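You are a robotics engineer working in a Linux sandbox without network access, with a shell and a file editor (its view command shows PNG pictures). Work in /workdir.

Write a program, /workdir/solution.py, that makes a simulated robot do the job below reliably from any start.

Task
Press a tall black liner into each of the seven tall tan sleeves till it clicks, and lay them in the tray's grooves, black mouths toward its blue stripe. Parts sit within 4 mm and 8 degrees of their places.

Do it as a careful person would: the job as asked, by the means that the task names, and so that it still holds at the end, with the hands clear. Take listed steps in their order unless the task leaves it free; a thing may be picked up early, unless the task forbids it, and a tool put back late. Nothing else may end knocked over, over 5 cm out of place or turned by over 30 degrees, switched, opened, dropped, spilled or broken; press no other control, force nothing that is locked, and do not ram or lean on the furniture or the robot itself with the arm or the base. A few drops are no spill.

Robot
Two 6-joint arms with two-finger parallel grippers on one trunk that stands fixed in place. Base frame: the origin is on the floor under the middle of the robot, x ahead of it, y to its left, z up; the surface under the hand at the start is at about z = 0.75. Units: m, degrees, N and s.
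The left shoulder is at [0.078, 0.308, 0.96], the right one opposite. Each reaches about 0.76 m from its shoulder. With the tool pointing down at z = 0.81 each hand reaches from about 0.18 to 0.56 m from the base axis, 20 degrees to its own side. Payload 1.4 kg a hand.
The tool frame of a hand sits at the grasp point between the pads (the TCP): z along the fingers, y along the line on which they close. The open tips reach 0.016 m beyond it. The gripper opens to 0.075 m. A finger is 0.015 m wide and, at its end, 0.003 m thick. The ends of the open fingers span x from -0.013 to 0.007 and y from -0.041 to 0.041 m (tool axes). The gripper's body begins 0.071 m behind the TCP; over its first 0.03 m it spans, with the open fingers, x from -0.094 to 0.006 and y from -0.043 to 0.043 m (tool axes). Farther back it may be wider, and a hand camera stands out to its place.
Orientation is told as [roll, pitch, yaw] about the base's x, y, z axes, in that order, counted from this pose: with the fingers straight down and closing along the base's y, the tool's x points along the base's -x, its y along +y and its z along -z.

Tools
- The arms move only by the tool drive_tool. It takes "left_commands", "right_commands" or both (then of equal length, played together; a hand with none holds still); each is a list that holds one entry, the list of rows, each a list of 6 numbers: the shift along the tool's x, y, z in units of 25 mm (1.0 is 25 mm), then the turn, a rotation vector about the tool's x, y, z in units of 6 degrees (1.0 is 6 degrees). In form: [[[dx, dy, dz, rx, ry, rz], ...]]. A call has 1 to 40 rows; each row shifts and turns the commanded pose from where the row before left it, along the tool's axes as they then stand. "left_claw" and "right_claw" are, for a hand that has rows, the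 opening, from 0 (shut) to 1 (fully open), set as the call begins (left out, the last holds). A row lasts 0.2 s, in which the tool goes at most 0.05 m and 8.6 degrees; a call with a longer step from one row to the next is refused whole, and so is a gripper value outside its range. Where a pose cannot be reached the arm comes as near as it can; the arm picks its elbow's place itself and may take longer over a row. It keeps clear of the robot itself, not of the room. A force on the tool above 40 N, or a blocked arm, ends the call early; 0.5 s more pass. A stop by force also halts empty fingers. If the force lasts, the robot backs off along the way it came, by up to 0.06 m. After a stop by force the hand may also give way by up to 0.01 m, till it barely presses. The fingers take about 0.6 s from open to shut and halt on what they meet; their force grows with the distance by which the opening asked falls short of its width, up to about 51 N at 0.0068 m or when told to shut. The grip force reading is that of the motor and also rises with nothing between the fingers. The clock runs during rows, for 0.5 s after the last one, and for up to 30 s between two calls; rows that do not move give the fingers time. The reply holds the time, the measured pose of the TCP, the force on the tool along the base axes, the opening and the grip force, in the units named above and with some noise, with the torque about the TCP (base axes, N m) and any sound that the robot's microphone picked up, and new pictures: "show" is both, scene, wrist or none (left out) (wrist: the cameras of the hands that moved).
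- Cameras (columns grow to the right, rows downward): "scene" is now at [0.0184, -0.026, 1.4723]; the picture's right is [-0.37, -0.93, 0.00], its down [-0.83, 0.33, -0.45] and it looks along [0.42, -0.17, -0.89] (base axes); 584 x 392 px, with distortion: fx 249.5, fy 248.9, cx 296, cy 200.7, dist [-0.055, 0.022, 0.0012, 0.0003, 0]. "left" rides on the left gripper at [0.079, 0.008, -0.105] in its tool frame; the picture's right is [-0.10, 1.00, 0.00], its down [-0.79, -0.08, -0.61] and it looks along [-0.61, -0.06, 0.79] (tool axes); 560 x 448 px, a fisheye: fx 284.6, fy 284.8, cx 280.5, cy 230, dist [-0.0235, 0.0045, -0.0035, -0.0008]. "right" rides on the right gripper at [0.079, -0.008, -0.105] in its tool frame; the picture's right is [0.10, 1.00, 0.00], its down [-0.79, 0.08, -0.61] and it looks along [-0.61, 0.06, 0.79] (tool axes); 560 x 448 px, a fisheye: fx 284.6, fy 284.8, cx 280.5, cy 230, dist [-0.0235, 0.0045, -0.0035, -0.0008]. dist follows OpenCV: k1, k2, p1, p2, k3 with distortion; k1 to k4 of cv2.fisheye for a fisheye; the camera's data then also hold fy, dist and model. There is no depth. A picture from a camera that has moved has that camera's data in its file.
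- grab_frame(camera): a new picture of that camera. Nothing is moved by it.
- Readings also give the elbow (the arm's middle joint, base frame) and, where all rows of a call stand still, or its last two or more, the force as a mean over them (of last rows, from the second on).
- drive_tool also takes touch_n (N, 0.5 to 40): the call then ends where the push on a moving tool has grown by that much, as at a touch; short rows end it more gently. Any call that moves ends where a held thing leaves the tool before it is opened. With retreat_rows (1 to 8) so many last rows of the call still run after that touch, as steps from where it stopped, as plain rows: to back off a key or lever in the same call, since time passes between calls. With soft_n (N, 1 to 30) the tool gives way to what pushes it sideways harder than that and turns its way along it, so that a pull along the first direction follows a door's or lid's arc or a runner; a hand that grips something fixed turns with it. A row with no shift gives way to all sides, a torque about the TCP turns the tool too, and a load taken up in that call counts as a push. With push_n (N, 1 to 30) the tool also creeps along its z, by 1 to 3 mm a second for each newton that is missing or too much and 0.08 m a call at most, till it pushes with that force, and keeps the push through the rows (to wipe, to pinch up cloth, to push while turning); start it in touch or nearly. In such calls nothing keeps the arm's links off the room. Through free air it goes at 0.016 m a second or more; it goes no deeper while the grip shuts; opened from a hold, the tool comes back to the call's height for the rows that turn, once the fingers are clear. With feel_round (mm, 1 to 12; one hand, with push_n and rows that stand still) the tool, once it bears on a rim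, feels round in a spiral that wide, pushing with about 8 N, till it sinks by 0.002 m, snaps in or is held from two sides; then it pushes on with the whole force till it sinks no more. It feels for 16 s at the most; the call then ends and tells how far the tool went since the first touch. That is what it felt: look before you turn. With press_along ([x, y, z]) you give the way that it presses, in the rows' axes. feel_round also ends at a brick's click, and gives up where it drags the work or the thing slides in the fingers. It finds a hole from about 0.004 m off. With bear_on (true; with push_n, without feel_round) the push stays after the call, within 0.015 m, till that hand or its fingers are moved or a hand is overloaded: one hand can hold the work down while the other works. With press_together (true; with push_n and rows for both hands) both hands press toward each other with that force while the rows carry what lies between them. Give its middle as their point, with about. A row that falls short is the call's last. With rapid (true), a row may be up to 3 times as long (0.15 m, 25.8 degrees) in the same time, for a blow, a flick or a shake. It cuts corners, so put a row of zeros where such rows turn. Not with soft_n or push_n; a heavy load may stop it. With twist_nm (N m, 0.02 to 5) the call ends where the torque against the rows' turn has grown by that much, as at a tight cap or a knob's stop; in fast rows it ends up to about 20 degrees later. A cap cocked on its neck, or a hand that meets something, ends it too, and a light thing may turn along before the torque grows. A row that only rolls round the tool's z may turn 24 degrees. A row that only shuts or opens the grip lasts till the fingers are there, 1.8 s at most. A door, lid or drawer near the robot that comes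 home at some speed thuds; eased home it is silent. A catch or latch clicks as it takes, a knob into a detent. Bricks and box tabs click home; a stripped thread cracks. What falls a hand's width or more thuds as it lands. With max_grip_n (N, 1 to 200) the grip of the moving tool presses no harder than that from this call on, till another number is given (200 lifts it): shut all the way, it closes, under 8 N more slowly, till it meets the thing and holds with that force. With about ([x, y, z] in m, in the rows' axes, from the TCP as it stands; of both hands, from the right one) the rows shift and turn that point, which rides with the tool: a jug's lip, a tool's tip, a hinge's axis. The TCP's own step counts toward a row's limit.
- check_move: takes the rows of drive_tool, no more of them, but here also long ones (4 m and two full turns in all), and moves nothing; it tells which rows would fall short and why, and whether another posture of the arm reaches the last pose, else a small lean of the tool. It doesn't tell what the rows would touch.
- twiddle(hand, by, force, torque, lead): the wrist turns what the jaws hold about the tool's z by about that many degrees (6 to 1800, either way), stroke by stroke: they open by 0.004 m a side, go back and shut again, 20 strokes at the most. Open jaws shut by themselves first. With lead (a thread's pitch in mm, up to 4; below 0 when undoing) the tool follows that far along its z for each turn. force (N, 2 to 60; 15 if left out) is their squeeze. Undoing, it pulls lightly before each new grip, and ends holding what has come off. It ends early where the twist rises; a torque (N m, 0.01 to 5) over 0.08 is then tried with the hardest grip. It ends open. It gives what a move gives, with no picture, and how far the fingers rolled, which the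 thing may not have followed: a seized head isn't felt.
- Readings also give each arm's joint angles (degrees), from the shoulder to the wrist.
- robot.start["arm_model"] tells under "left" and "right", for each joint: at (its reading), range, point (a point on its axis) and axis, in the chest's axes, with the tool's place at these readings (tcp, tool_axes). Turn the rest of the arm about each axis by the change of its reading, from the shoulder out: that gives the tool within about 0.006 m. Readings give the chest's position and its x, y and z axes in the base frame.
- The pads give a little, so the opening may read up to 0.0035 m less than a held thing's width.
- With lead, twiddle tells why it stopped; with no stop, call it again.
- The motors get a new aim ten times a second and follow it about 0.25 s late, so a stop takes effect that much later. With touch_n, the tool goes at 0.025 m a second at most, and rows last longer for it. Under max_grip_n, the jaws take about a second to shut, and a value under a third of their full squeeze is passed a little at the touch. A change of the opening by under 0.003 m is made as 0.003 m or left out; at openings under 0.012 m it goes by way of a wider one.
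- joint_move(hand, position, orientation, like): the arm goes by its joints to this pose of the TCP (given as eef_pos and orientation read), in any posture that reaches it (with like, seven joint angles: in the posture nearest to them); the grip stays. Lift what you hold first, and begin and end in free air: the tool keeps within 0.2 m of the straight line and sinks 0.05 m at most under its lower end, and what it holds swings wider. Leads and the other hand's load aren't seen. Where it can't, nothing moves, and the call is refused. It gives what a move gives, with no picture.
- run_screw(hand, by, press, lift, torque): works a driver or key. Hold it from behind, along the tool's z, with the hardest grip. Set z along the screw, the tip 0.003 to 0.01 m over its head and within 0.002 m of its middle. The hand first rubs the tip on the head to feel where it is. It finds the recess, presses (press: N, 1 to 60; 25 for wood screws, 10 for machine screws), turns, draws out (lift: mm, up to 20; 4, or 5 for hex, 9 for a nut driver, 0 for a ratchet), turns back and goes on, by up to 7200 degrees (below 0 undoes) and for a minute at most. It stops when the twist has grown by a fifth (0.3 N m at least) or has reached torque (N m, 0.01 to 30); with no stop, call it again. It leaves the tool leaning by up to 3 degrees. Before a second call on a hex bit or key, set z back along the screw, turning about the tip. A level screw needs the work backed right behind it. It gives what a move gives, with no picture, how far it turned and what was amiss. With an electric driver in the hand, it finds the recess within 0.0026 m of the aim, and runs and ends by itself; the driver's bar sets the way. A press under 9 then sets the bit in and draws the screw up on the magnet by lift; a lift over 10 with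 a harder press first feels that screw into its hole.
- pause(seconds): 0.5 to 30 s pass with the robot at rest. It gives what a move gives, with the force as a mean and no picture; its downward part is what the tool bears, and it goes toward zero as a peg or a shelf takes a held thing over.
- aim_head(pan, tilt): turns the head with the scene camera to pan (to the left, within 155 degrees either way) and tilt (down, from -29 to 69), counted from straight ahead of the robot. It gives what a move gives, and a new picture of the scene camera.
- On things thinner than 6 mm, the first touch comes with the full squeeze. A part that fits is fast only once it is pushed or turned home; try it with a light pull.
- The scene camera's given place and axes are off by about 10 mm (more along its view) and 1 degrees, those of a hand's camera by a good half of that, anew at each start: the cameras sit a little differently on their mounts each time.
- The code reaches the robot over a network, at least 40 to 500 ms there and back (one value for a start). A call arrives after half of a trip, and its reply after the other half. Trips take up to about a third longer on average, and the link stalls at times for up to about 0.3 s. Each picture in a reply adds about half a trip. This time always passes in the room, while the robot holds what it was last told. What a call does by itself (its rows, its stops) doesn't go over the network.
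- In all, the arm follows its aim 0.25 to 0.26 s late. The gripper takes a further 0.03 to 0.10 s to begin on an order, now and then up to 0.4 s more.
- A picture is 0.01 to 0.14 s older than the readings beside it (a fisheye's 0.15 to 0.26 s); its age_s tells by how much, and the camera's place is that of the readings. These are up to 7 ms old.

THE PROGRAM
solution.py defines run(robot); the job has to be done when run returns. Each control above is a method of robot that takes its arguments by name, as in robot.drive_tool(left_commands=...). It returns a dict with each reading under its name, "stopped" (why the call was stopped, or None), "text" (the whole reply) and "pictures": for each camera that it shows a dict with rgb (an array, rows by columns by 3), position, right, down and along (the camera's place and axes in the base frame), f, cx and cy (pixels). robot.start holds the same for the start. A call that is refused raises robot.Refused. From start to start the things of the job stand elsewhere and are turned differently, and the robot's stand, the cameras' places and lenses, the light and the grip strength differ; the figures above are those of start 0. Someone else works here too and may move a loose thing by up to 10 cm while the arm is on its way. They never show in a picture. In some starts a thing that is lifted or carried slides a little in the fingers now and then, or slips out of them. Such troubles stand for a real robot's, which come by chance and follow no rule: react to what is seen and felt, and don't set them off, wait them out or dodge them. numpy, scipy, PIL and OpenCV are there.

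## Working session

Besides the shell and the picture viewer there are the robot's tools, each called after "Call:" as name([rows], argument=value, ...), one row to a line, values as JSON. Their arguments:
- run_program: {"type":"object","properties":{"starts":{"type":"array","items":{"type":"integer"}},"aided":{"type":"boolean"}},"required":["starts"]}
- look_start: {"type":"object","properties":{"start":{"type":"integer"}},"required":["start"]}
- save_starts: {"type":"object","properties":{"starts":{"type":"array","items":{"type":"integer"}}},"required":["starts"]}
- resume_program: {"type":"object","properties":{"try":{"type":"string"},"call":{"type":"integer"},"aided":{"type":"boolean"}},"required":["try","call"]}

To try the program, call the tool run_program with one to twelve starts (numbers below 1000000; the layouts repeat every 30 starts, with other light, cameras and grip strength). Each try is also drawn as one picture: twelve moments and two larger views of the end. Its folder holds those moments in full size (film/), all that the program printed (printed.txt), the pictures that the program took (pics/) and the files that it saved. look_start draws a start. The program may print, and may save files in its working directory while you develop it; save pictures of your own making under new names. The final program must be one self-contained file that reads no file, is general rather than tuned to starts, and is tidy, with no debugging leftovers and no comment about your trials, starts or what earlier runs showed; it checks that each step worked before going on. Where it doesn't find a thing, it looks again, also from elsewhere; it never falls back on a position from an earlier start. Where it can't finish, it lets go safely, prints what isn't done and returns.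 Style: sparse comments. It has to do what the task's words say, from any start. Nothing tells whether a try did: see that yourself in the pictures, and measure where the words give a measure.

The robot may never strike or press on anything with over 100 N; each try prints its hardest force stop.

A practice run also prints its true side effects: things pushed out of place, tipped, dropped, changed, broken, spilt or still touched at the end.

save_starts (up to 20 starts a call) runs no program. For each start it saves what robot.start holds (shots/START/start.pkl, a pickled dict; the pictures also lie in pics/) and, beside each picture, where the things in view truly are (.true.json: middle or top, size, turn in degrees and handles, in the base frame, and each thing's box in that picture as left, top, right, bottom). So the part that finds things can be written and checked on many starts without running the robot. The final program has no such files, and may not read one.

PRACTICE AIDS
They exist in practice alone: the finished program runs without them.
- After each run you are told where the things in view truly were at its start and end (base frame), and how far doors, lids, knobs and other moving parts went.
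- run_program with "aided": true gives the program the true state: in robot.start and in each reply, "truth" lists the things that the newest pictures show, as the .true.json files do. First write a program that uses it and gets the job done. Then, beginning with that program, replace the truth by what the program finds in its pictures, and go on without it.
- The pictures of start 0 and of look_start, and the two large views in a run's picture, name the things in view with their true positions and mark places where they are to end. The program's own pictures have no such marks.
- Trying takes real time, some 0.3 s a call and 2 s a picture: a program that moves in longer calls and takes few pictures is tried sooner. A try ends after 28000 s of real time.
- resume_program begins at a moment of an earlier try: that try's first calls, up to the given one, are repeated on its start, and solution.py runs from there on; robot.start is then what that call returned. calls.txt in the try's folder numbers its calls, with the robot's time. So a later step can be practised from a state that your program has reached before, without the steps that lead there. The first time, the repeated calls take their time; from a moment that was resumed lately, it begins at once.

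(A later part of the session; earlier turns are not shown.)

```bash
cd /workdir && sed -n 1180,1600p solution.py
```

```text
        far = norm(centres - self.tool()[:3, 3]) > 0.11
        return ([carried(self.tool(), piece) for piece in [*finger_pieces(self.opening()), housing]]
                + [centre + radius * ball for centre, radius in zip(centres[far], radii[far])])

    def gaps(self, q, opening, skip=(), load=None, other=True):
        """For each posture, how far each sphere of the arm is from touching something."""
        points, radii = self.hand(opening)
        if load:
            points = np.vstack([points, load.at(np.linspace(-1, 1, 5) * (load.shape.half - 0.008))])
            radii = np.r_[radii, np.full(5, 0.012)]
        hand, (links, thick) = carried(self.true_pose(q), points), self.links(q)
        spheres = np.concatenate([hand, links], -2)
        gaps = self.room.distance(spheres, skip)
        as_read = carried(self.shoulder @ forward(q), np.vstack([self.nominal_mount[:3, 3], points[1:]]))
        pedestal = outside(np.hypot(hand[..., 0] - 0.06, np.abs(hand[..., 1]) - 0.3) - 0.06, hand[..., 2] - 1.01)
        stand = outside(as_read[..., 0] - STAND_FRONT, as_read[..., 2] - STAND_TOP) - 0.002 - 0.35 * radii
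        gaps[..., :len(points)] = np.minimum(gaps[..., :len(points)], np.minimum(stand, pedestal))
        if other:
            centres, sizes = self.other.bulk()
            coarse = spheres[..., ::3, :]
            gaps[..., ::3] = np.minimum(gaps[..., ::3], np.min(norm(coarse[..., None, :] - centres) - sizes, -1) - 0.01)
        return gaps - np.r_[radii, thick]

    def strain(self, T):
        """Joint angles for tool poses, and a cost that grows toward the limits of the arm."""
        q, spare = self.joints_for(T)
        room = np.minimum(q - LOWEST, HIGHEST - q) - np.array([2, 2, 2, 2.5, 8, 3]) * DEG
        cost = 0.5 * np.exp(-np.maximum(room, 0) / (6 * DEG)).sum(-1) + np.exp(-np.maximum(spare, 0) / 0.012)
        cost += sum(5 * np.exp(-(norm(q - bad) / 0.25) ** 2) for bad in self.shunned)
        return q, np.where((room.min(-1) > 0) & (spare > 0.005), cost, np.inf)

    def appraise(self, T, opening, skip=(), rise=HOVER):
        """What it costs to take up these tool poses from above; infinite where that can't be done."""
        q, cost = self.strain(T)
        cost = (cost + self.strain(shifted(T, rise * UP))[1]) / 2
        corners = carried(T, np.array([[-0.096, 0, -0.05], [0.086, 0, -0.114], [-0.044, 0, -0.166]]))
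        ok = np.isfinite(cost) & (corners[..., 2].min(-1) > TABLE + 0.005)
        gaps = self.gaps(q[ok], opening, skip, other=False)
        crowding = np.exp(-np.maximum(gaps, 0) / 0.003).sum(-1)
        crowding = 0.3 * (np.log1p(crowding) + crowding.clip(0, 50) ** 0.5)
        cost[ok] += np.where(gaps.min(-1, initial=1) > 0, crowding, np.inf)
        return np.where(ok, cost, np.inf)

    def call(self, rows, claw=None, **options):
        if claw is not None:
            options[self.side + '_claw'] = float(np.clip(claw / JAW, 0, 1))
        self.reply = self.other.reply = self.robot.drive_tool(**{self.side + '_commands': [rows]}, **options)
        self.sounds.extend(str(self.reply.get('heard', '')).replace(',', ' ').split())
        self.aim = self.read() if self.reply['stopped'] else functools.reduce(np.matmul, twist(rows * ROW), self.aim)
        for arm in (self, self.other):
            if arm.held and arm.opening() < arm.width - 0.006:
                name, arm.held = arm.held.shape.name, None
                raise Trouble(f'the {name} slipped out of the {arm.side} hand')
        if self.reply['stopped']:
            raise Stopped(f'the {self.side} arm was stopped: {self.reply["stopped"]}')

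    def run(self, poses, rest=0, show='none', **options):
        """Moves the commanded pose by the steps between these poses."""
        steps = inverse(poses[:-1]) @ poses[1:]
        rows = (np.c_[steps[:, :3, 3], rotvec(steps[:, :3, :3])] / ROW).tolist() + rest_rows(rest)
        for k in range(0, len(rows), 40):
            self.call(rows[k:k + 40], show=show if k + 40 >= len(rows) else 'none', **options)

    def relax(self):
        """Takes the commanded pose back to where the tool is, if the arm has been held up."""
        gap = inverse(self.aim) @ self.read()
        size = max(norm(gap[:3, 3]) / 0.012, norm(rotvec(gap[:3, :3])) / (2 * DEG))
        if size > 1:
            self.run(between(self.aim, self.read(), np.linspace(0, 1, int(size) + 2)))
        self.aim = self.read()

    def follow(self, way, pace=1.0, **options):
        """Runs through joint angles, easing in and out and making up for the joints' play."""
        way = np.vstack([self.joints(), way])
        fine = np.linspace(0, len(way) - 1, 16 * len(way))
        dense = np.stack([np.interp(fine, range(len(way)), w) for w in way.T], 1)
        steps = inverse(forward(dense[:-1])) @ forward(dense[1:])
        shifts, turns = norm(steps[:, :3, 3]), norm(rotvec(steps[:, :3, :3]))
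        effort = np.r_[0, np.cumsum(np.maximum(shifts / 0.04, turns / (7.5 * DEG)))]
        count = int(np.ceil(1.6 * effort[-1] / pace + 1e-6))
        marks = effort[-1] * (1 - np.cos(np.pi * np.arange(1, count + 1) / count)) / 2
        aims = np.stack([np.interp(np.r_[0, marks], effort, d) for d in dense.T], 1)
        lags = [self.lag]
        for step in np.diff(aims, axis=0):
            lags.append(np.clip(lags[-1] + step, -BACKLASH, BACKLASH))
        self.lag = lags[-1]
        self.run(forward(aims + lags), **options)

    def line(self, T, pace=0.5, **options):
        poses = between(self.tool(), T, np.linspace(0, 1, 6)[1:])
        self.follow(self.joints_for(poses)[0] - self.slack, pace, **options)

    def off(self, T):
        return T[:3, 3] - self.tool()[:3, 3]

    def settle(self, T, tolerance, axes=2):
        for _ in range(2):
            if norm(self.off(T)[:axes]) > tolerance:
                self.line(T, 0.3)

    def expect(self, T, tolerance):
        """Objects if the tool hasn't got to this pose, and shuns the posture from then on."""
        if norm(self.off(T)) > tolerance:
            self.shunned.append(self.joints_for(T)[0])
            raise Stopped(f'the {self.side} hand did not get where it was sent')

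    def route(self, goal, opening, rng):
        """Joint angles that lead to the goal clear of everything."""
        start = self.joints()

        def raised(q, rise):
            return np.clip(self.joints_for(shifted(self.true_pose(q), rise * UP))[0], LOWEST + 0.02, HIGHEST - 0.02)

        def judge(way):
            way = np.array([start, *way, goal])
            length = norm(np.diff(way, axis=0) * [0.45, 0.4, 0.3, 0.2, 0.15, 0.08])
            marks, covered = np.linspace(0, length.sum(), int(length.sum() / 0.012) + 3), np.r_[0, np.cumsum(length)]
            gap = self.gaps(np.stack([np.interp(marks, covered, w) for w in way.T], 1), opening, load=self.held).min(-1)
            wanted = np.minimum(0.02, np.minimum(gap[0] + 0.25 * marks, gap[-1] + 0.25 * marks[::-1]))
            if gap.min() < min(0.002, gap[0] - 0.001, gap[-1] - 0.001):
                return np.inf, 1
            lack = np.maximum(wanted - gap - 0.002, 0).max()
            return length.sum() + 60 * lack, lack

        ways = [[]] + [[raised(start, a), raised(goal, b)] for a, b in ((0.03, 0.03), (0.06, 0.06), (0.11, 0.11))]
        best = np.inf, None
        for k in range(60):
            if k < len(ways):
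                way = ways[k]
            else:
                middle = (start + goal) / 2 + rng.normal([0, -0.3, 0, 0, 0, 0], 0.25)
                way = [raised(start, rng.uniform(0.01, 0.1)), np.clip(middle, LOWEST + 0.1, HIGHEST - 0.1),
                       raised(goal, rng.uniform(0.01, 0.1))]
            cost, lack = judge(way)
            if cost < best[0]:
                best = cost, way
            if lack < 0.001 or (k > 15 and best[1] is not None):
                break
        if best[1] is None:
            raise Trouble(f'no clear way for the {self.side} arm')
        return [*best[1], goal]


# ---------------------------------------------------------------- looking around

BENCH = grid(np.arange(0.15, 0.72, 0.06), np.arange(-0.54, 0.37, 0.06), [TABLE])


class Team:
    """Both arms, the room and the ways to keep the picture of it true."""

    def __init__(self, robot):
        self.rng, self.setbacks = np.random.default_rng(0), (Trouble, robot.Refused, np.linalg.LinAlgError)
        self.room, self.sounds, self.troubles = Room(), [], 0
        self.arms = self.room.arms = [Arm(robot, side, self.room, self.sounds) for side in ('right', 'left')]
        self.right, self.left = self.arms
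        self.right.other, self.left.other = self.left, self.right
        self.calibration = Calibration(self.arms, self.room)

    def move(self, arm, q, claw=None, pace=1.0, look=False):
        arm.relax()
        arm.slack = np.zeros(6)
        way = arm.route(q, max(arm.opening(), claw or 0), self.rng)
        arm.follow(way, pace, claw=claw, **({'rest': 2, 'show': 'wrist'} if look else {}))
        arm.expect(arm.true_pose(q), 0.022)

    def park(self, arm):
        q = np.array([25 * arm.sign, -12, 8, 78, 0, 0]) * DEG
        if norm(arm.joints() - q) > 0.15:
            self.move(arm, q)

    def travel(self, arm, q, **options):
        self.park(arm.other)
        self.move(arm, q, **options)

    def picture(self, arm):
        if arm.side not in arm.reply['pictures']:
            arm.call(rest_rows(2), show='wrist')
        loads = [a.held.moved(a.tool()).hull(0.0015) for a in self.arms if a.held]
        view = View(arm, arm.reply, arm.other.pieces(), loads)
        arm.reply = dict(arm.reply, pictures={})
        return view

    def look(self, arm):
        """Takes a picture and corrects the arm's and the fixtures' places by it."""
        view, calibration = self.picture(arm), self.calibration
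        for fixture in calibration.known():
            slots = calibration.slots(fixture)
            calibration.covariance[slots, slots] += fixture.loose * np.array([0.0003, 0.0003, 0.001]) ** 2
        frames = {f: f.frame() for f in calibration.known()}
        riders = [part for part in self.room.parts if self.room.within(self.room.tray, part.centre)]
        lost = [f for f in calibration.locate(view) if not calibration.find(f, view)]
        calibration.solve([view], keep=True)
        arm.slack = view.slack
        moved = [f for f, T in frames.items() if np.abs((f.frame() - T)[:3] * [0.1, 0.1, 0, 1]).max() > 0.004]
        view.changed = lost + moved
        for part in riders:
            part.take_pose(part.moved(self.room.tray.frame() @ inverse(frames[self.room.tray])))
        return view

    def in_sight(self, arm, q, points):
        """How well the camera shows each point from each posture, from 0 to 1."""
        tool = arm.true_pose(q)
        eye = carried(tool, arm.mount()[None, :3, 3])
        x, y, z = np.moveaxis(carried(inverse(tool), points) - arm.mount()[:3, 3], -1, 0)
        far = norm(points - eye)
        rays = eye - points
        inside = (x < 0.1 * z) & (x > -0.55 * z) & (np.abs(y) < 0.68 * far)
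        for z in (STAND_BOTTOM, STAND_TOP):
            inside &= points[:, 0] + rays[..., 0] / rays[..., 2] * (z - TABLE) > STAND_FRONT
        return inside * np.clip((rays[..., 2] / far - 0.45) * 4, 0, 1) * np.minimum(0.3 / far, 1)

    def vantage(self, arm, points, weights, curiosity=0):
        """A posture, clear of everything, from which the camera shows the weighted points."""
        low, high = np.array([[-70, -25, -55, -10, -50, -105], [35, 65, 45, 83, 50, 105]]) * DEG
        q = self.rng.uniform(low, high, (12000, 6)) * [arm.sign, 1, 1, 1, 1, 1]
        tool = arm.true_pose(q)
        q = q[(tool[:, 2, 2] < -0.55) & (tool[:, 2, 3] > TABLE + 0.11) & (tool[:, 2, 3] < TABLE + 0.33)]
        gain = self.in_sight(arm, q, points) @ weights / np.sum(weights)
        gain -= 0.03 * norm((q - arm.joints()) * [1.5, 1, 1, 0.7, 0.7, 0.5])
        if curiosity:
            corners = [carried(f.frame(), grid(*np.outer(f.half, [-1, 1]), [0])) for f in self.calibration.known()]
            held = self.in_sight(arm, q, np.vstack(corners)).clip(0, 0.5).mean(-1) * 2
            q, gain = q[held > 0.5], (gain + 0.3 * held)[held > 0.5]
            doubt = self.calibration.doubt(arm, q)
            gain += curiosity * (np.log(doubt) - 2 * np.log(np.maximum(doubt, 0.012)))
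        for some in np.array_split(q[np.argsort(-gain)][:600], 12):
            clear = arm.gaps(some, JAW, load=arm.held, other=False).min(-1, initial=1) > 0.035
            if clear.any():
                return some[clear][0]
        raise Trouble(f'no place for the {arm.side} arm to look from')

    def calibrate(self):
        """Learns the arms' errors from a round of pictures, and gives these."""
        for fixture in self.room.fixtures:
            fixture.where = None
        self.calibration = calibration = Calibration(self.arms, self.room)
        views, seen = [], np.zeros(len(BENCH))
        for arm in self.arms:
            arm.errors = np.zeros(len(ARM_DOUBT))
            error = inverse(arm.nominal_mount) @ calibration.find_fingers(View(arm, arm.robot.start))
            arm.errors[12:18] = np.r_[error[:3, 3], rotvec(error[:3, :3])]
        for arm in self.arms:
            count = 0
            for _ in range(20):
                lacking = [f for f in self.room.fixtures if f.where is None]
                if count >= 8 and not lacking:
                    break
                weights = 0.35 ** seen
                if lacking:
                    weights = (weights + 0.08) * (np.abs(BENCH[:, 1] + 0.08) < 0.3) * (BENCH[:, 0] < 0.57)
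                q = self.vantage(arm, BENCH, weights, 0 if lacking else 0.25)
                self.travel(arm, q, claw=JAW if count < 2 else 0.055, look=True)
                view = self.picture(arm)
                seen += self.in_sight(arm, q, BENCH)
                if count < 3:
                    calibration.find_fingers(view)
                for fixture in calibration.locate(view, views):
                    calibration.find(fixture, view, views)
                for fixture in lacking:
                    if view.marks or not calibration.known() and fixture.loose:
                        calibration.find(fixture, view, views, (1,) if view.marks else (0.88, 1, 1.12))
                if view.marks:
                    views.append(view)
                    count += 1
            else:
                raise Trouble('the tray, the rack and the nest could not be made out')
        for view in views:
            result = calibration.mark(view, 2, calibration.known())
            calibration.mark(view, 3, [f for f, (_, share) in result.items() if share > 0.7])
        calibration.solve(views, keep=True)
        calibration.pin()
        return views


# ---------------------------------------------------------------- grips and places

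SPREADS = 0.012, 0.007
SLANTS = 0, 15, 30, 45, 52, 60, 70, 80, 90, 100, 110, 120, 130, 150
ROLLS = np.array([0, -7, 7, -15, 15, -24, 24, -33, 33]) * DEG
STEEP_ROLLS = np.r_[ROLLS, np.array([-42, 42, -50, 50, -58, 58, -66, 66]) * DEG]
TURNS = np.arange(0, 360, 10) * DEG
TILT = 16 * DEG
REGRASP = 2.5


def side_grip(slant, flip, along, depth):
    """The tool's pose in a part's frame. slant is 0 from the mouth and 90 from the side; with flip 1 the camera
    is on the mouth's side; the fingertips lie at along and reach depth beyond the axis."""
    z = -np.array([np.sin(slant * DEG), 0, np.cos(slant * DEG)])
    R = np.stack([np.cross(flip * EY, z), flip * EY, z], 1)
    tips = FINGER_END[::2] @ R.T
    return pose(R, [-depth - tips[:, 0].min(), 0, along - tips[:, 2].mean()])


def on_pad(grip, points):
    x, _, z = carried(inverse(grip), points).T
    return (x < 0.007) & (z < 0.016) & (x - z > -0.02)


class Grips:
    """Tool poses in a part's frame, what each costs, and the width between the fingers."""

    def __init__(self, poses, costs, width):
        self.poses, self.costs, self.width = np.array(poses), np.array(costs), width


def grips_for(shape, tight):
    depth = 0.001 if tight else 0.0045 if shape is CASE else 0.0065
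    spine, flange = grid([0], [0], np.arange(-0.026, 0.0261, 0.001)), grid([-0.007, 0, 0.007], [0], [0.023, 0.027])
    poses, costs = [], []
    for slant, flip, along in grid(SLANTS, [-1, 1], [-0.01, 0.007, 0.016]):
        grip = side_grip(slant, flip, along, depth)
        contact = on_pad(grip, spine).sum()
        if contact > 4 and not (shape is LINER and on_pad(grip, flange).any() and 30 < slant):
            poses.append(grip)
            costs.append(np.exp(-contact / 8) + 15 * abs(along))
    ends = [pose(np.stack([np.cross(flip * UP, -EX), flip * UP, -EX], 1), [0.016 - depth, 0.0015 * flip, 0])
            for flip in (-1, 1)]
    return Grips(poses, costs, 2 * shape.waist), Grips(ends, [1.2, 1.2], 2 * shape.half)


def grip_of(held):
    y = np.cross(held.axis, -UP) if abs(held.axis[1]) > 0.7 else EY - held.axis[1] * held.axis
    y = unit(y) * (1 if np.cross(y, held.axis)[2] < 0 else -1)
    return inverse(pose(np.stack([np.cross(y, held.axis), y, held.axis], 1), held.centre))


def nearest_stance(part, grip, T):
    """The tool pose for this grip whose turn about the part's axis is most like T's."""
    frame = frame_of(part.axis, part.centre)
    M = (inverse(frame) @ T @ inverse(grip))[:2, :2]
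    return frame @ pose(about(UP, np.arctan2(M[1, 0] - M[0, 1], M[0, 0] + M[1, 1]))) @ grip


def tipped(T, pivot, angle):
    """Tool poses turned about their own y, through a point."""
    R = rot(angle * T[..., :3, 1])
    return pose(R, pivot - turned(R, pivot)) @ T


def backed(T, distance):
    """A tool pose drawn back as steeply upward as the plane of the fingers allows."""
    return shifted(T, distance * unit(UP - T[2, 1] * T[:3, 1]))


class Place:
    """Where a part can go. With a fixture it is given in that one's frame; depth is that of a hole."""

    def __init__(self, part, fixture=None, depth=0):
        self.local, self.fixture, self.depth = part, fixture, depth

    def part(self):
        return self.local.moved(self.fixture.frame() if self.fixture else np.eye(4))


class Planner(Team):
    def rate(self, arm, parts, grips, spread=SPREADS[0], depth=0, rolls=ROLLS):
        """For each of these parts, which all stand or all lie, and each grip: the best stance and its cost."""
        turns = TURNS if parts[0].stands() else rolls
        frames = np.array([frame_of(part.axis, part.centre) for part in parts])
        T = frames[:, None, None] @ pose(about(UP, turns)) @ grips.poses[:, None]
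        opening, skip = min(grips.width + spread, JAW), parts[:1]
        cost = arm.appraise(T, opening, skip) + (not parts[0].stands()) * np.abs(turns)
        steepness = unit(turned(T, arm.mount()[:3, 3]))[..., 2]
        cost += (2 if depth else 0.5) * (1 - steepness)
        if depth:
            ok = np.isfinite(cost) & (np.abs(T[..., 2, 1]) < 0.3)
            ok[ok] = np.isfinite(arm.appraise(shifted(T[ok], -0.003 * UP), grips.width))
            entries = self.entries(arm, T[ok], parts[0], depth, opening)
            cost[ok] += entries.min(0, initial=np.inf) / 2 + 2 * np.exp(-arm.joints_for(T[ok])[1] / 0.03)
            cost[~ok] = np.inf
        best = cost.argmin(-1)[..., None]
        return np.take_along_axis(cost, best, -1)[..., 0], np.take_along_axis(T, best[..., None, None], 2)[:, :, 0]

    def entries(self, arm, T, part, depth, opening):
        """The costs of coming into a hole tilted the one way and the other."""
        tip = part.at(-part.shape.half)
        return np.array([arm.appraise(shifted(tipped(T, tip, angle), (depth - 0.006) * UP), opening, rise=0.035)
                         for angle in (-TILT, TILT)])

    def rate_places(self, arm, places, grips):
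        if not places:
            return np.zeros((0, len(grips.poses))), np.zeros((0, len(grips.poses), 4, 4))
        return self.rate(arm, [place.part() for place in places], grips, 0.009, places[0].depth, ROLLS[:3])

    def layovers(self, shape, standing):
        """Free places on the mat, those for lying and those for standing along given axes, with what each costs."""
        room, lying, upright = self.room, [], []
        points = grid(np.arange(0.24, 0.6, 0.012), np.arange(-0.5, 0.4, 0.012), [TABLE + 0.012])
        space, far = room.space(points), norm(points[:, :2] - room.nest.where[:2])
        score = np.where(space > 0.026, np.minimum(space, 0.06) - 0.08 * far, -np.inf)
        for _ in range(14):
            if np.isinf(score.max()):
                break
            spot = points[np.argmax(score)]
            score[norm(points - spot) < 0.055] = -np.inf
            lying += [shape.resting(spot, axis, TABLE) for axis in heading(TURNS[::2])]
            upright += [shape.resting(spot, axis, TABLE) for axis in standing]
        for parts in (lying, upright):
            space = np.array([room.space(part.at(np.array([-0.02, 0, 0.02]))).min() for part in parts]) - 0.024
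            if np.any(space > 0):
                yield [part for part, s in zip(parts, space) if s > 0], np.exp(-space[space > 0] / 0.012)

    def detours(self, shape, places):
        """Layovers from which the places can be reached, with the costs of the rest of the way from each."""
        families = [(arm, grips, grips.costs + self.rate_places(arm, places, grips)[0].min(0, initial=np.inf))
                    for arm in self.arms for grips in grips_for(shape, False)]
        for parts, cost in self.layovers(shape, [UP] * (shape is SLEEVE)):
            onward = np.full(len(parts), 30.0)
            for arm, grips, final in families:
                useful = np.argsort(final)[:min(10, np.isfinite(final).sum())]
                if len(useful):
                    some = Grips(grips.poses[useful], final[useful], grips.width)
                    onward = np.minimum(onward, np.min(self.rate(arm, parts, some, rolls=ROLLS[:1])[0] + some.costs, 1))
            best = np.argsort(onward + cost)[:6 if parts[0].stands() else 50]
            yield [parts[k] for k in best], (onward + cost)[best] + REGRASP

    def ways(self, arm, grips, places, detours):
        """For each grip, the cheapest place or layover that it reaches: cost, place and stance."""
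        options = [(places, *self.rate_places(arm, places, grips))]
```

```bash
cd /workdir && sed -n 1600,2012p solution.py
```

```text
        options = [(places, *self.rate_places(arm, places, grips))]
        for parts, onward in detours:
            cost, T = self.rate(arm, parts, grips, 0.009, rolls=ROLLS[:1])
            options.append(([Place(part) for part in parts], cost + onward[:, None], T))
        where = [place for option in options for place in option[0]]
        if not where:
            raise Trouble('there is no free place for the part')
        cost, T = (np.concatenate([option[k] for option in options]) for k in (1, 2))
        return [(cost[k, g], where[k], T[k, g]) for g, k in enumerate(cost.argmin(0))]

    def choose(self, parts, places):
        """The part, arm and grip with which one of the places is best reached. If there is none, the next
        choice may go nearer to the poster and come in flatter."""
        detours, plans = list(self.detours(parts[0].shape, places)), []
        rolls = STEEP_ROLLS if self.room.lean else ROLLS
        for tight, spread in enumerate(SPREADS):
            for arm in self.arms:
                for grips in grips_for(parts[0].shape, tight):
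                    rated = [self.rate(arm, [part], grips, spread, rolls=rolls) for part in parts]
                    cost = np.array([cost[0] + grips.costs + part.failures * self.rng.uniform(0.5, 3, len(grips.costs))
                                     for part, (cost, _) in zip(parts, rated)])
                    useful = np.flatnonzero(np.isfinite(cost.min(0)))
                    if len(useful):
                        ways = self.ways(arm, Grips(grips.poses[useful], 0, grips.width), places, detours)
                        for g, k, (onward, _, _) in zip(useful, cost.argmin(0)[useful], ways):
                            plans.append((cost[k, g] + onward + 3 * tight,
                                          (arm, parts[k], grips.poses[g], rated[k][1][0, g], grips.width, spread)))
            if plans and min(cost for cost, _ in plans) < 15:
                break
        cost, plan = min(plans, key=lambda plan: plan[0], default=(np.inf, None))
        if np.isinf(cost):
            self.room.lean = 0.4
            raise Trouble(f'no {parts[0].shape.name} can be reached')
        return plan


# ---------------------------------------------------------------- handling the parts

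SQUEEZE = 25
GRIPPED = np.array([0.0015, 0.0003, 0.001, 0.015, 0.015, 0.015])
SLIDING = np.array([0.006, 0.0003, 0.003, 0.015, 0.15, 0.015])
NESTED = np.array([0.0004, 0.0004, 0.001, 0.01, 0.01, 0.5])
SLIDES = grid([0, -0.007, 0.007, -0.014, 0.014], [0], [0], [0], [0, -0.2, 0.2, -0.4, 0.4], [0])[1:]
ROLLED = grid([-0.008, 0, 0.008], [-0.008, 0, 0.008], [0], [0], [0], [0])
ENTRY = [(-0.004, 0.005, 1), (-0.004, -0.004, 1), (0.005, -0.007, 1), (0.002, -0.011, 0)]
PUSHES = [4, 8, 12, 16, 20, 22, 24, 25, 26, 27, 28, 30, 32, 34, 36]
STIFFNESS = np.array([80, 80, 80, 40, 10, 10])


class Hands(Planner):
    def spare_clicks(self):
        """How many clicks have been heard beyond the cases that are known to be pressed."""
        return self.sounds.count('snap') - sum(part.shape is CASE and part.pressed for part in self.room.everything())

    def done(self, part):
        return part.pressed and self.room.seated(part)

    def glance(self, arm, just_taken=False):
        """A look that objects if something in view isn't where it was."""
        view = self.look(arm)
        if view.changed:
            raise Trouble('something on the table has been moved')
        if arm.held:
            self.watch(arm, view, just_taken)
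        return view

    def watch(self, arm, view, just_taken):
        """Checks the held part's seat in the fingers. One camera tells little of its distance."""
        part, hidden = arm.held.moved(view.tool), self.room.hider()
        sight = unit(part.centre - view.T[:3, 3])
        across = unit(np.cross(view.tool[:3, 1], sight))
        axes = np.stack([across, np.cross(sight, across), sight], 1)
        if just_taken:
            part.refit(view, hidden, GRIPPED, axes=axes)
        before, share = part.at(ENDS), part.agreement([view], hidden)[1]
        if share < 0.7:
            part.refit(view, hidden, SLIDING, SLIDES, axes, max(0.8, share + 0.3))
        flipped = part.shape is not LINER and part.orient([view], hidden)
        arm.held = part.moved(inverse(view.tool))
        if flipped:
            raise Slid(f'the {part.shape.name} is held the other way round')
        if norm(part.at(ENDS) - before).max() > 0.004 or share < 0.35 and not part.failures and self.troubles < 6:
            arm.held.failures += self.troubles < 6
            raise Slid(f'the {part.shape.name} slid in the fingers')

    def confirm(self, part, view):
        """Measures a part that rests where it is taken to be, and weighs anew what it is."""
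        hidden = self.room.hider(part)
        if self.room.in_nest(part):
            covered, size = part.coverage(view)
            found = part.refit(view, hidden, NESTED, least=0.45) or covered > 0.6 * size
        else:
            found = part.refit(view, hidden, RESTING, ROLLED)
        if found:
            self.room.recast(part, [view])
            part.orient([view], hidden)
        return found

    def check_others(self, view, skip=None):
        for part in self.room.parts:
            ray = view.T[:3, 3] - part.centre
            if part is not skip and norm(ray) < min(0.3, ray[2] / 0.45) and part.coverage(view)[0] < 0:
                if part.agreement([view], self.room.hider(part))[0] > 0.75:
                    raise Trouble(f'a {part.shape.name} has been moved')

    def hover(self, arm, T, claw=None, part=None):
        self.travel(arm, arm.joints_for(T)[0], claw=claw, pace=0.7 if arm.held else 1, look=True)
        view = self.glance(arm)
        self.check_others(view, part)
        return view

    def descend(self, arm, T, below):
        for height in (0.012, 0.004):
            arm.line(backed(T, height), 0.3)
        arm.expect(backed(T, 0.004), 0.009)
        arm.settle(backed(T, 0.003), 0.0012)
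        arm.line(backed(T, -below), 0.2)
        arm.expect(T, 0.011)

    def pick(self, arm, part, grip, T, width, spread):
        def gap(T, spread):
            return arm.gaps(arm.joints_for(T)[0], min(width + spread, JAW), (part,), other=False).min()

        def widest(T):
            return width + next((s for s in (0.028, 0.02) if gap(T, s) > 0.006), spread)

        above, shape, axis = shifted(T, HOVER * UP), part.shape, part.axis
        part.failures += 1
        if not self.confirm(part, self.hover(arm, above, min(widest(above), JAW), part)) and part.failures < 3:
            raise Trouble(f'the {part.shape.name} is not where it was')
        T = nearest_stance(part, grip, T)
        if self.done(part) or part.shape is not shape or part.axis @ axis < 0 or gap(T, spread) < -0.002:
            return
        over = shifted(backed(T, 0.012), 0.018 * UP)
        arm.line(over, claw=widest(shifted(T, 0.004 * UP)))
        arm.settle(over, 0.004)
        arm.expect(over, 0.012)
        self.descend(arm, T, 0.0035 * (spread < SPREADS[0]))
        arm.call(rest_rows(2), claw=0, max_grip_n=SQUEEZE)
        if not -0.004 < arm.opening() - width < 0.005:
            arm.call(rest_rows(2), claw=min(arm.opening() + 0.012, JAW))
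            raise Trouble(f'the {part.shape.name} was missed')
        arm.held, arm.width = part.moved(inverse(arm.tool())), arm.opening()
        arm.held.centre[1], arm.held.axis = 0, unit(arm.held.axis * ([1, 0, 1] if width < 0.04 else [0, 1, 0]))
        arm.held.in_hand, arm.held.failures = True, 0
        self.room.parts.remove(part)
        arm.line(shifted(T, HOVER * UP), rest=2, show='wrist')
        self.glance(arm, just_taken=True)

    def release(self, arm, part):
        """Lets go, draws back upward and gives the picture from there."""
        arm.held = None
        arm.call(rest_rows(2), claw=arm.width + 0.011)
        self.room.parts.append(part)
        T = arm.tool()
        arm.line(shifted(T, 0.025 * UP), 0.35)
        arm.line(shifted(T, HOVER * UP), claw=arm.width + 0.025, rest=2, show='wrist')
        return self.glance(arm)

    def lay(self, arm, place, T):
        def stance():
            return nearest_stance(place.part(), grip_of(arm.held), T)

        above = self.hover(arm, shifted(T, 0.035 * UP))
        arm.line(shifted(stance(), 0.014 * UP), 0.4, rest=2, show='wrist')
        close = self.glance(arm)
        if place.fixture and place.fixture not in [*above.marks, *close.marks] and self.troubles < 6:
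            raise Trouble('the tray is not where it was')
        self.descend(arm, stance(), 0.002)
        goal = place.part()
        part = goal.shape.resting(goal.centre, goal.axis, self.room.floor(goal.centre))
        part.sureness, part.pressed = arm.held.sureness, arm.held.pressed
        if not self.confirm(part, self.release(arm, part)):
            raise Trouble(f'the {part.shape.name} did not stay where it was put')

    def put_down(self, arm):
        """Lowers the held part onto free mat in whatever pose it has, with the fingers downward, and lets go."""
        free = [part for parts, _ in self.layovers(arm.held.shape, []) for part in parts[::9]]
        spots = np.reshape([part.centre for part in free], (-1, 3))
        hand = about(UP, TURNS) @ DOWNWARD
        height = max(0.018, arm.held.hull()[:, 2].max() + 0.001)
        T = pose(hand, spots[:, None] * [1, 1, 0] + (TABLE + height) * UP).reshape(-1, 4, 4)
        cost = arm.appraise(T, arm.width + 0.011)
        if np.isfinite(cost).any():
            self.travel(arm, arm.joints_for(shifted(T[cost.argmin()], HOVER * UP))[0], pace=0.7)
            with contextlib.suppress(Stopped):
                self.descend(arm, T[cost.argmin()], 0)
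        arm.held = None
        arm.call(rest_rows(2), claw=arm.width + 0.011)

    def enter(self, arm, place, T):
        """Brings the held part's end into a hole: tilted, against the far wall, and then upright."""
        shape = arm.held.shape
        sign = (-1, 1)[np.argmin(self.entries(arm, T[None], place.part(), place.depth, arm.width + 0.009))]
        lean = unit(np.cross(sign * T[:3, 1], UP))

        def stance(ahead, height, tilted):
            axis = np.cos(TILT * tilted) * UP + np.sin(TILT * tilted) * lean
            tip = place.part().at(place.depth - shape.half) + ahead * lean + height * UP
            return nearest_stance(Part(shape, tip + shape.half * axis, axis), grip_of(arm.held), T)

        def tip():
            return arm.held.moved(arm.tool()).at(-shape.half) - place.part().at(place.depth - shape.half)

        self.hover(arm, stance(-0.004, 0.028, 1))
        for _ in range(3):
            arm.line(stance(-0.004, 0.011, 1), 0.3, rest=2, show='wrist')
            self.glance(arm)
            poses = [stance(*step) for step in ENTRY] + [stance(0, -place.depth - 0.002, 0)]
            arm.line(poses[0], 0.3)
            arm.settle(poses[0], 0.0012, axes=3)
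            arm.expect(poses[0], 0.006)
            for A, B in zip(poses, poses[1:]):
                arm.line(arm.tool() @ inverse(A) @ B, 0.15)
            if tip()[2] < 0.0045 - place.depth and norm(tip()[:2]) < 0.008:
                return True
            arm.line(shifted(arm.tool(), (0.014 - tip()[2]) * UP), 0.3)
        return False

    def bear_down(self, arm, point):
        """Winds the soft joints up so that this point of the tool pushes straight down, ever harder till the click."""
        q, force, felt, clicks = arm.joints(), 0, 0, self.sounds.count('snap')
        tips = carried(forward(q + 1e-6 * np.vstack([np.zeros(6), np.eye(6)])), point[None])[:, 0]
        give = -(tips[1:] - tips[0])[:, 2] / 1e-6 / STIFFNESS
        for harder in PUSHES:
            arm.run(forward(q + np.outer(np.linspace(force, harder, 4), give)))
            force, before, felt = harder, felt, arm.reply[arm.side + '_ft_force'][2]
            if felt < before - 14:
                arm.aim = arm.read()
                raise Stopped(f'the {arm.side} arm gave up its push')
            if self.sounds.count('snap') > clicks:
                break
        arm.run(forward(q + np.outer(np.linspace(force, 0, 4 + force // 4), give)))

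    def press(self, case):
        """Presses the liner home with both fingertips on its collar."""
        leans = np.array([0, -10, 10, -20, 20]) * DEG
        touch = np.array([[0.0015 + 0.0055 * np.sign(a), 0, 0.016] for a in leans])
        hands = inverse(pose(about(EY, leans), touch))
        options = pose(p=case.at(CASE.half + 0.001)) @ pose(about(UP, TURNS) @ DOWNWARD)[:, None] @ hands
        costs = np.array([arm.appraise(options, 0.014, (case,)) + np.abs(leans) for arm in self.arms])
        costs += case.failures * self.rng.uniform(0, 1, costs.shape)
        case.failures += 1
        if np.isinf(costs.min()):
            raise Trouble('the nest cannot be reached from above')
        a, turn, k = np.unravel_index(np.argmin(costs), costs.shape)
        arm, T, before = self.arms[a], options[turn, k], case.centre
        if not self.confirm(case, self.hover(arm, shifted(T, 0.02 * UP), 0.034, case)) and case.failures < 3:
            raise Trouble('the case is not in the nest')
        if case.shape is not CASE:
            return
        arm.call(rest_rows(2), claw=0.014)
        self.descend(arm, shifted(T, (case.centre - before) * [1, 1, 0]), 0.002)
        try:
            self.bear_down(arm, touch[k])
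        except Stopped as stop:
            print(stop)
        arm.line(shifted(arm.tool(), 0.025 * UP), 0.4)
        case.pressed = self.spare_clicks() > 0
        if not case.pressed:
            raise Trouble('the liner did not click')


# ---------------------------------------------------------------- the job

class Job(Hands):
    def holder(self):
        return next((arm for arm in self.arms if arm.held), None)

    def nested(self):
        return next(filter(self.room.in_nest, self.room.parts), None)

    def places(self, part):
        room, nested, shape = self.room, self.nested(), part.shape
        if shape is CASE and part.pressed:
            height = GROOVE_FLOOR + CASE.bed + 0.0055 - room.tray.top
            places = [Place(Part(CASE, [x, GROOVE_MIDDLE, height], -EY), room.tray) for x in GROOVES]
            return [p for p in places if all(other.distance(p.part().at(np.linspace(-0.02, 0.02, 5))).min() > 0.013
                                             for other in room.parts if other is not part)]
        if shape is not LINER and not nested:
            return [Place(Part(shape, (NEST_FLOOR + shape.half - room.nest.top) * UP, UP), room.nest, 0.01)]
        if shape is LINER and nested and nested.shape is SLEEVE and nested.axis[2] > 0:
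            x, y, _ = np.clip(carried(inverse(room.nest.frame()), nested.centre[None])[0] / 2, -0.0008, 0.0008)
            height = NEST_FLOOR + 2 * SLEEVE.half - 0.016 + LINER.half - room.nest.top
            return [Place(Part(LINER, [x, y, height], UP), room.nest, 0.016)]
        return []

    def survey(self):
        """Looks the whole bench over with both hands, and again from elsewhere while parts are missing."""
        room, seen, holder = self.room, np.zeros(len(BENCH)), self.holder()
        arms, views = [arm for arm in self.arms if arm is not holder], []
        interest = 1 + 12 * (norm(BENCH[:, :2] - room.nest.where[:2]) < 0.045)
        for _ in range(3):
            for arm in arms:
                for _ in range(6 // len(arms)):
                    q = self.vantage(arm, BENCH, interest * 0.35 ** seen + 0.01)
                    self.travel(arm, q, claw=JAW, look=True)
                    views.append(self.look(arm))
                    seen += self.in_sight(arm, q, BENCH)
            if room.take_stock(views):
                break

    def deliver(self, arm):
        shape = arm.held.shape
        places, grips = self.places(arm.held), Grips([grip_of(arm.held)], [0], arm.width)
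        cost, place, T = self.ways(arm, grips, places * (arm.held.failures == 0), self.detours(shape, places))[0]
        if np.isinf(cost):
            cost, place, T = self.ways(arm, grips, [], self.layovers(shape, [UP, -UP]))[0]
        if np.isinf(cost):
            self.put_down(arm)
            raise Trouble(f'the {shape.name} could not be set down flat')
        if not place.depth:
            return self.lay(arm, place, T)
        if not self.enter(arm, place, T):
            arm.held.failures = 1
            raise Trouble(f'the {shape.name} did not go in')
        if shape is LINER:
            self.room.parts.remove(self.nested())
        part = (SLEEVE if shape is SLEEVE else CASE).resting(self.room.nest.where, UP, NEST_FLOOR)
        part.sureness = 0.3
        if not self.confirm(part, self.release(arm, part)) or shape is LINER and part.shape is SLEEVE:
            raise Trouble(f'the {shape.name} does not sit in the nest as it should')

    def due(self):
        """The parts of which one is to be fetched next. What lies about on the nest or the tray goes first."""
        room, nested = self.room, self.nested()
        loose = [part for part in room.parts if not self.done(part)]
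        for part in loose:
            if part is not nested and (room.within(room.nest, part.centre) or room.within(room.tray, part.centre)):
                return [part]
        for part in loose:
            if part.shape is CASE and (part.pressed or not nested):
                return [part]
        if nested and (nested.shape is CASE or nested.axis[2] < 0):
            return [nested]
        return [part for part in loose if part.shape is (LINER if nested else SLEEVE)]

    def step(self):
        """Does what is due next; gives False when nothing is left to do."""
        nested = self.nested()
        self.allot_clicks()
        if self.holder():
            self.deliver(self.holder())
        elif nested and nested.shape is CASE and nested.axis[2] > 0 and not nested.pressed:
            self.press(nested)
        elif self.due():
            parts = self.due()
            self.pick(*self.choose(parts, self.places(parts[0])))
        else:
            return False
        return True

    def allot_clicks(self):
        """Cases that were lost from sight and found again count as pressed, as far as clicks have been heard."""
        for part in sorted(self.room.everything(), key=self.room.seated, reverse=True):
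            if part.shape is CASE and not self.room.in_nest(part) and self.spare_clicks() > 0:
                part.pressed = True

    def finished(self):
        self.allot_clicks()
        return sum(map(self.done, self.room.parts))

    def back_off(self):
        for arm in self.arms:
            if arm.tool()[2, 3] < TABLE + 0.11:
                with contextlib.suppress(Stopped):
                    arm.relax()
                    arm.line(shifted(arm.tool(), 0.04 * UP), 0.4)

    def work(self):
        """Goes on until all is done, or until too many steps or troubles have brought no further case into the tray."""
        most, steps, unsure = 0, 0, True
        while self.troubles < 16 and steps < 80:
            steps += 1
            try:
                if not self.calibration.ready:
                    self.back_off()
                    unsure = not self.room.take_stock(self.calibrate())
                if unsure:
                    self.back_off()
                    self.survey()
                    if self.finished() == WANTED:
                        return
                unsure = not self.step()
                self.troubles += 3 * unsure
                if self.finished() > most:
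                    most, steps, self.troubles, self.room.lean = self.finished(), 0, 0, 0
            except Slid as slid:
                print(slid)
                self.troubles, unsure = self.troubles + 0.5, False
            except self.setbacks as trouble:
                print(f'{trouble}; looking again')
                self.troubles, unsure = self.troubles + (1 if self.calibration.ready else 4), True

    def wind_up(self):
        for arm in self.arms:
            try:
                if arm.held:
                    self.put_down(arm)
                self.back_off()
                self.park(arm)
            except self.setbacks as trouble:
                print(trouble)
        if self.finished() == WANTED:
            print(f'All {WANTED} cases lie in their grooves.')
        else:
            print(f'Not done: only {self.finished()} of {WANTED} sleeves have a liner and lie in a groove.')


def run(robot):
    job = Job(robot)
    job.work()
    job.wind_up()
```

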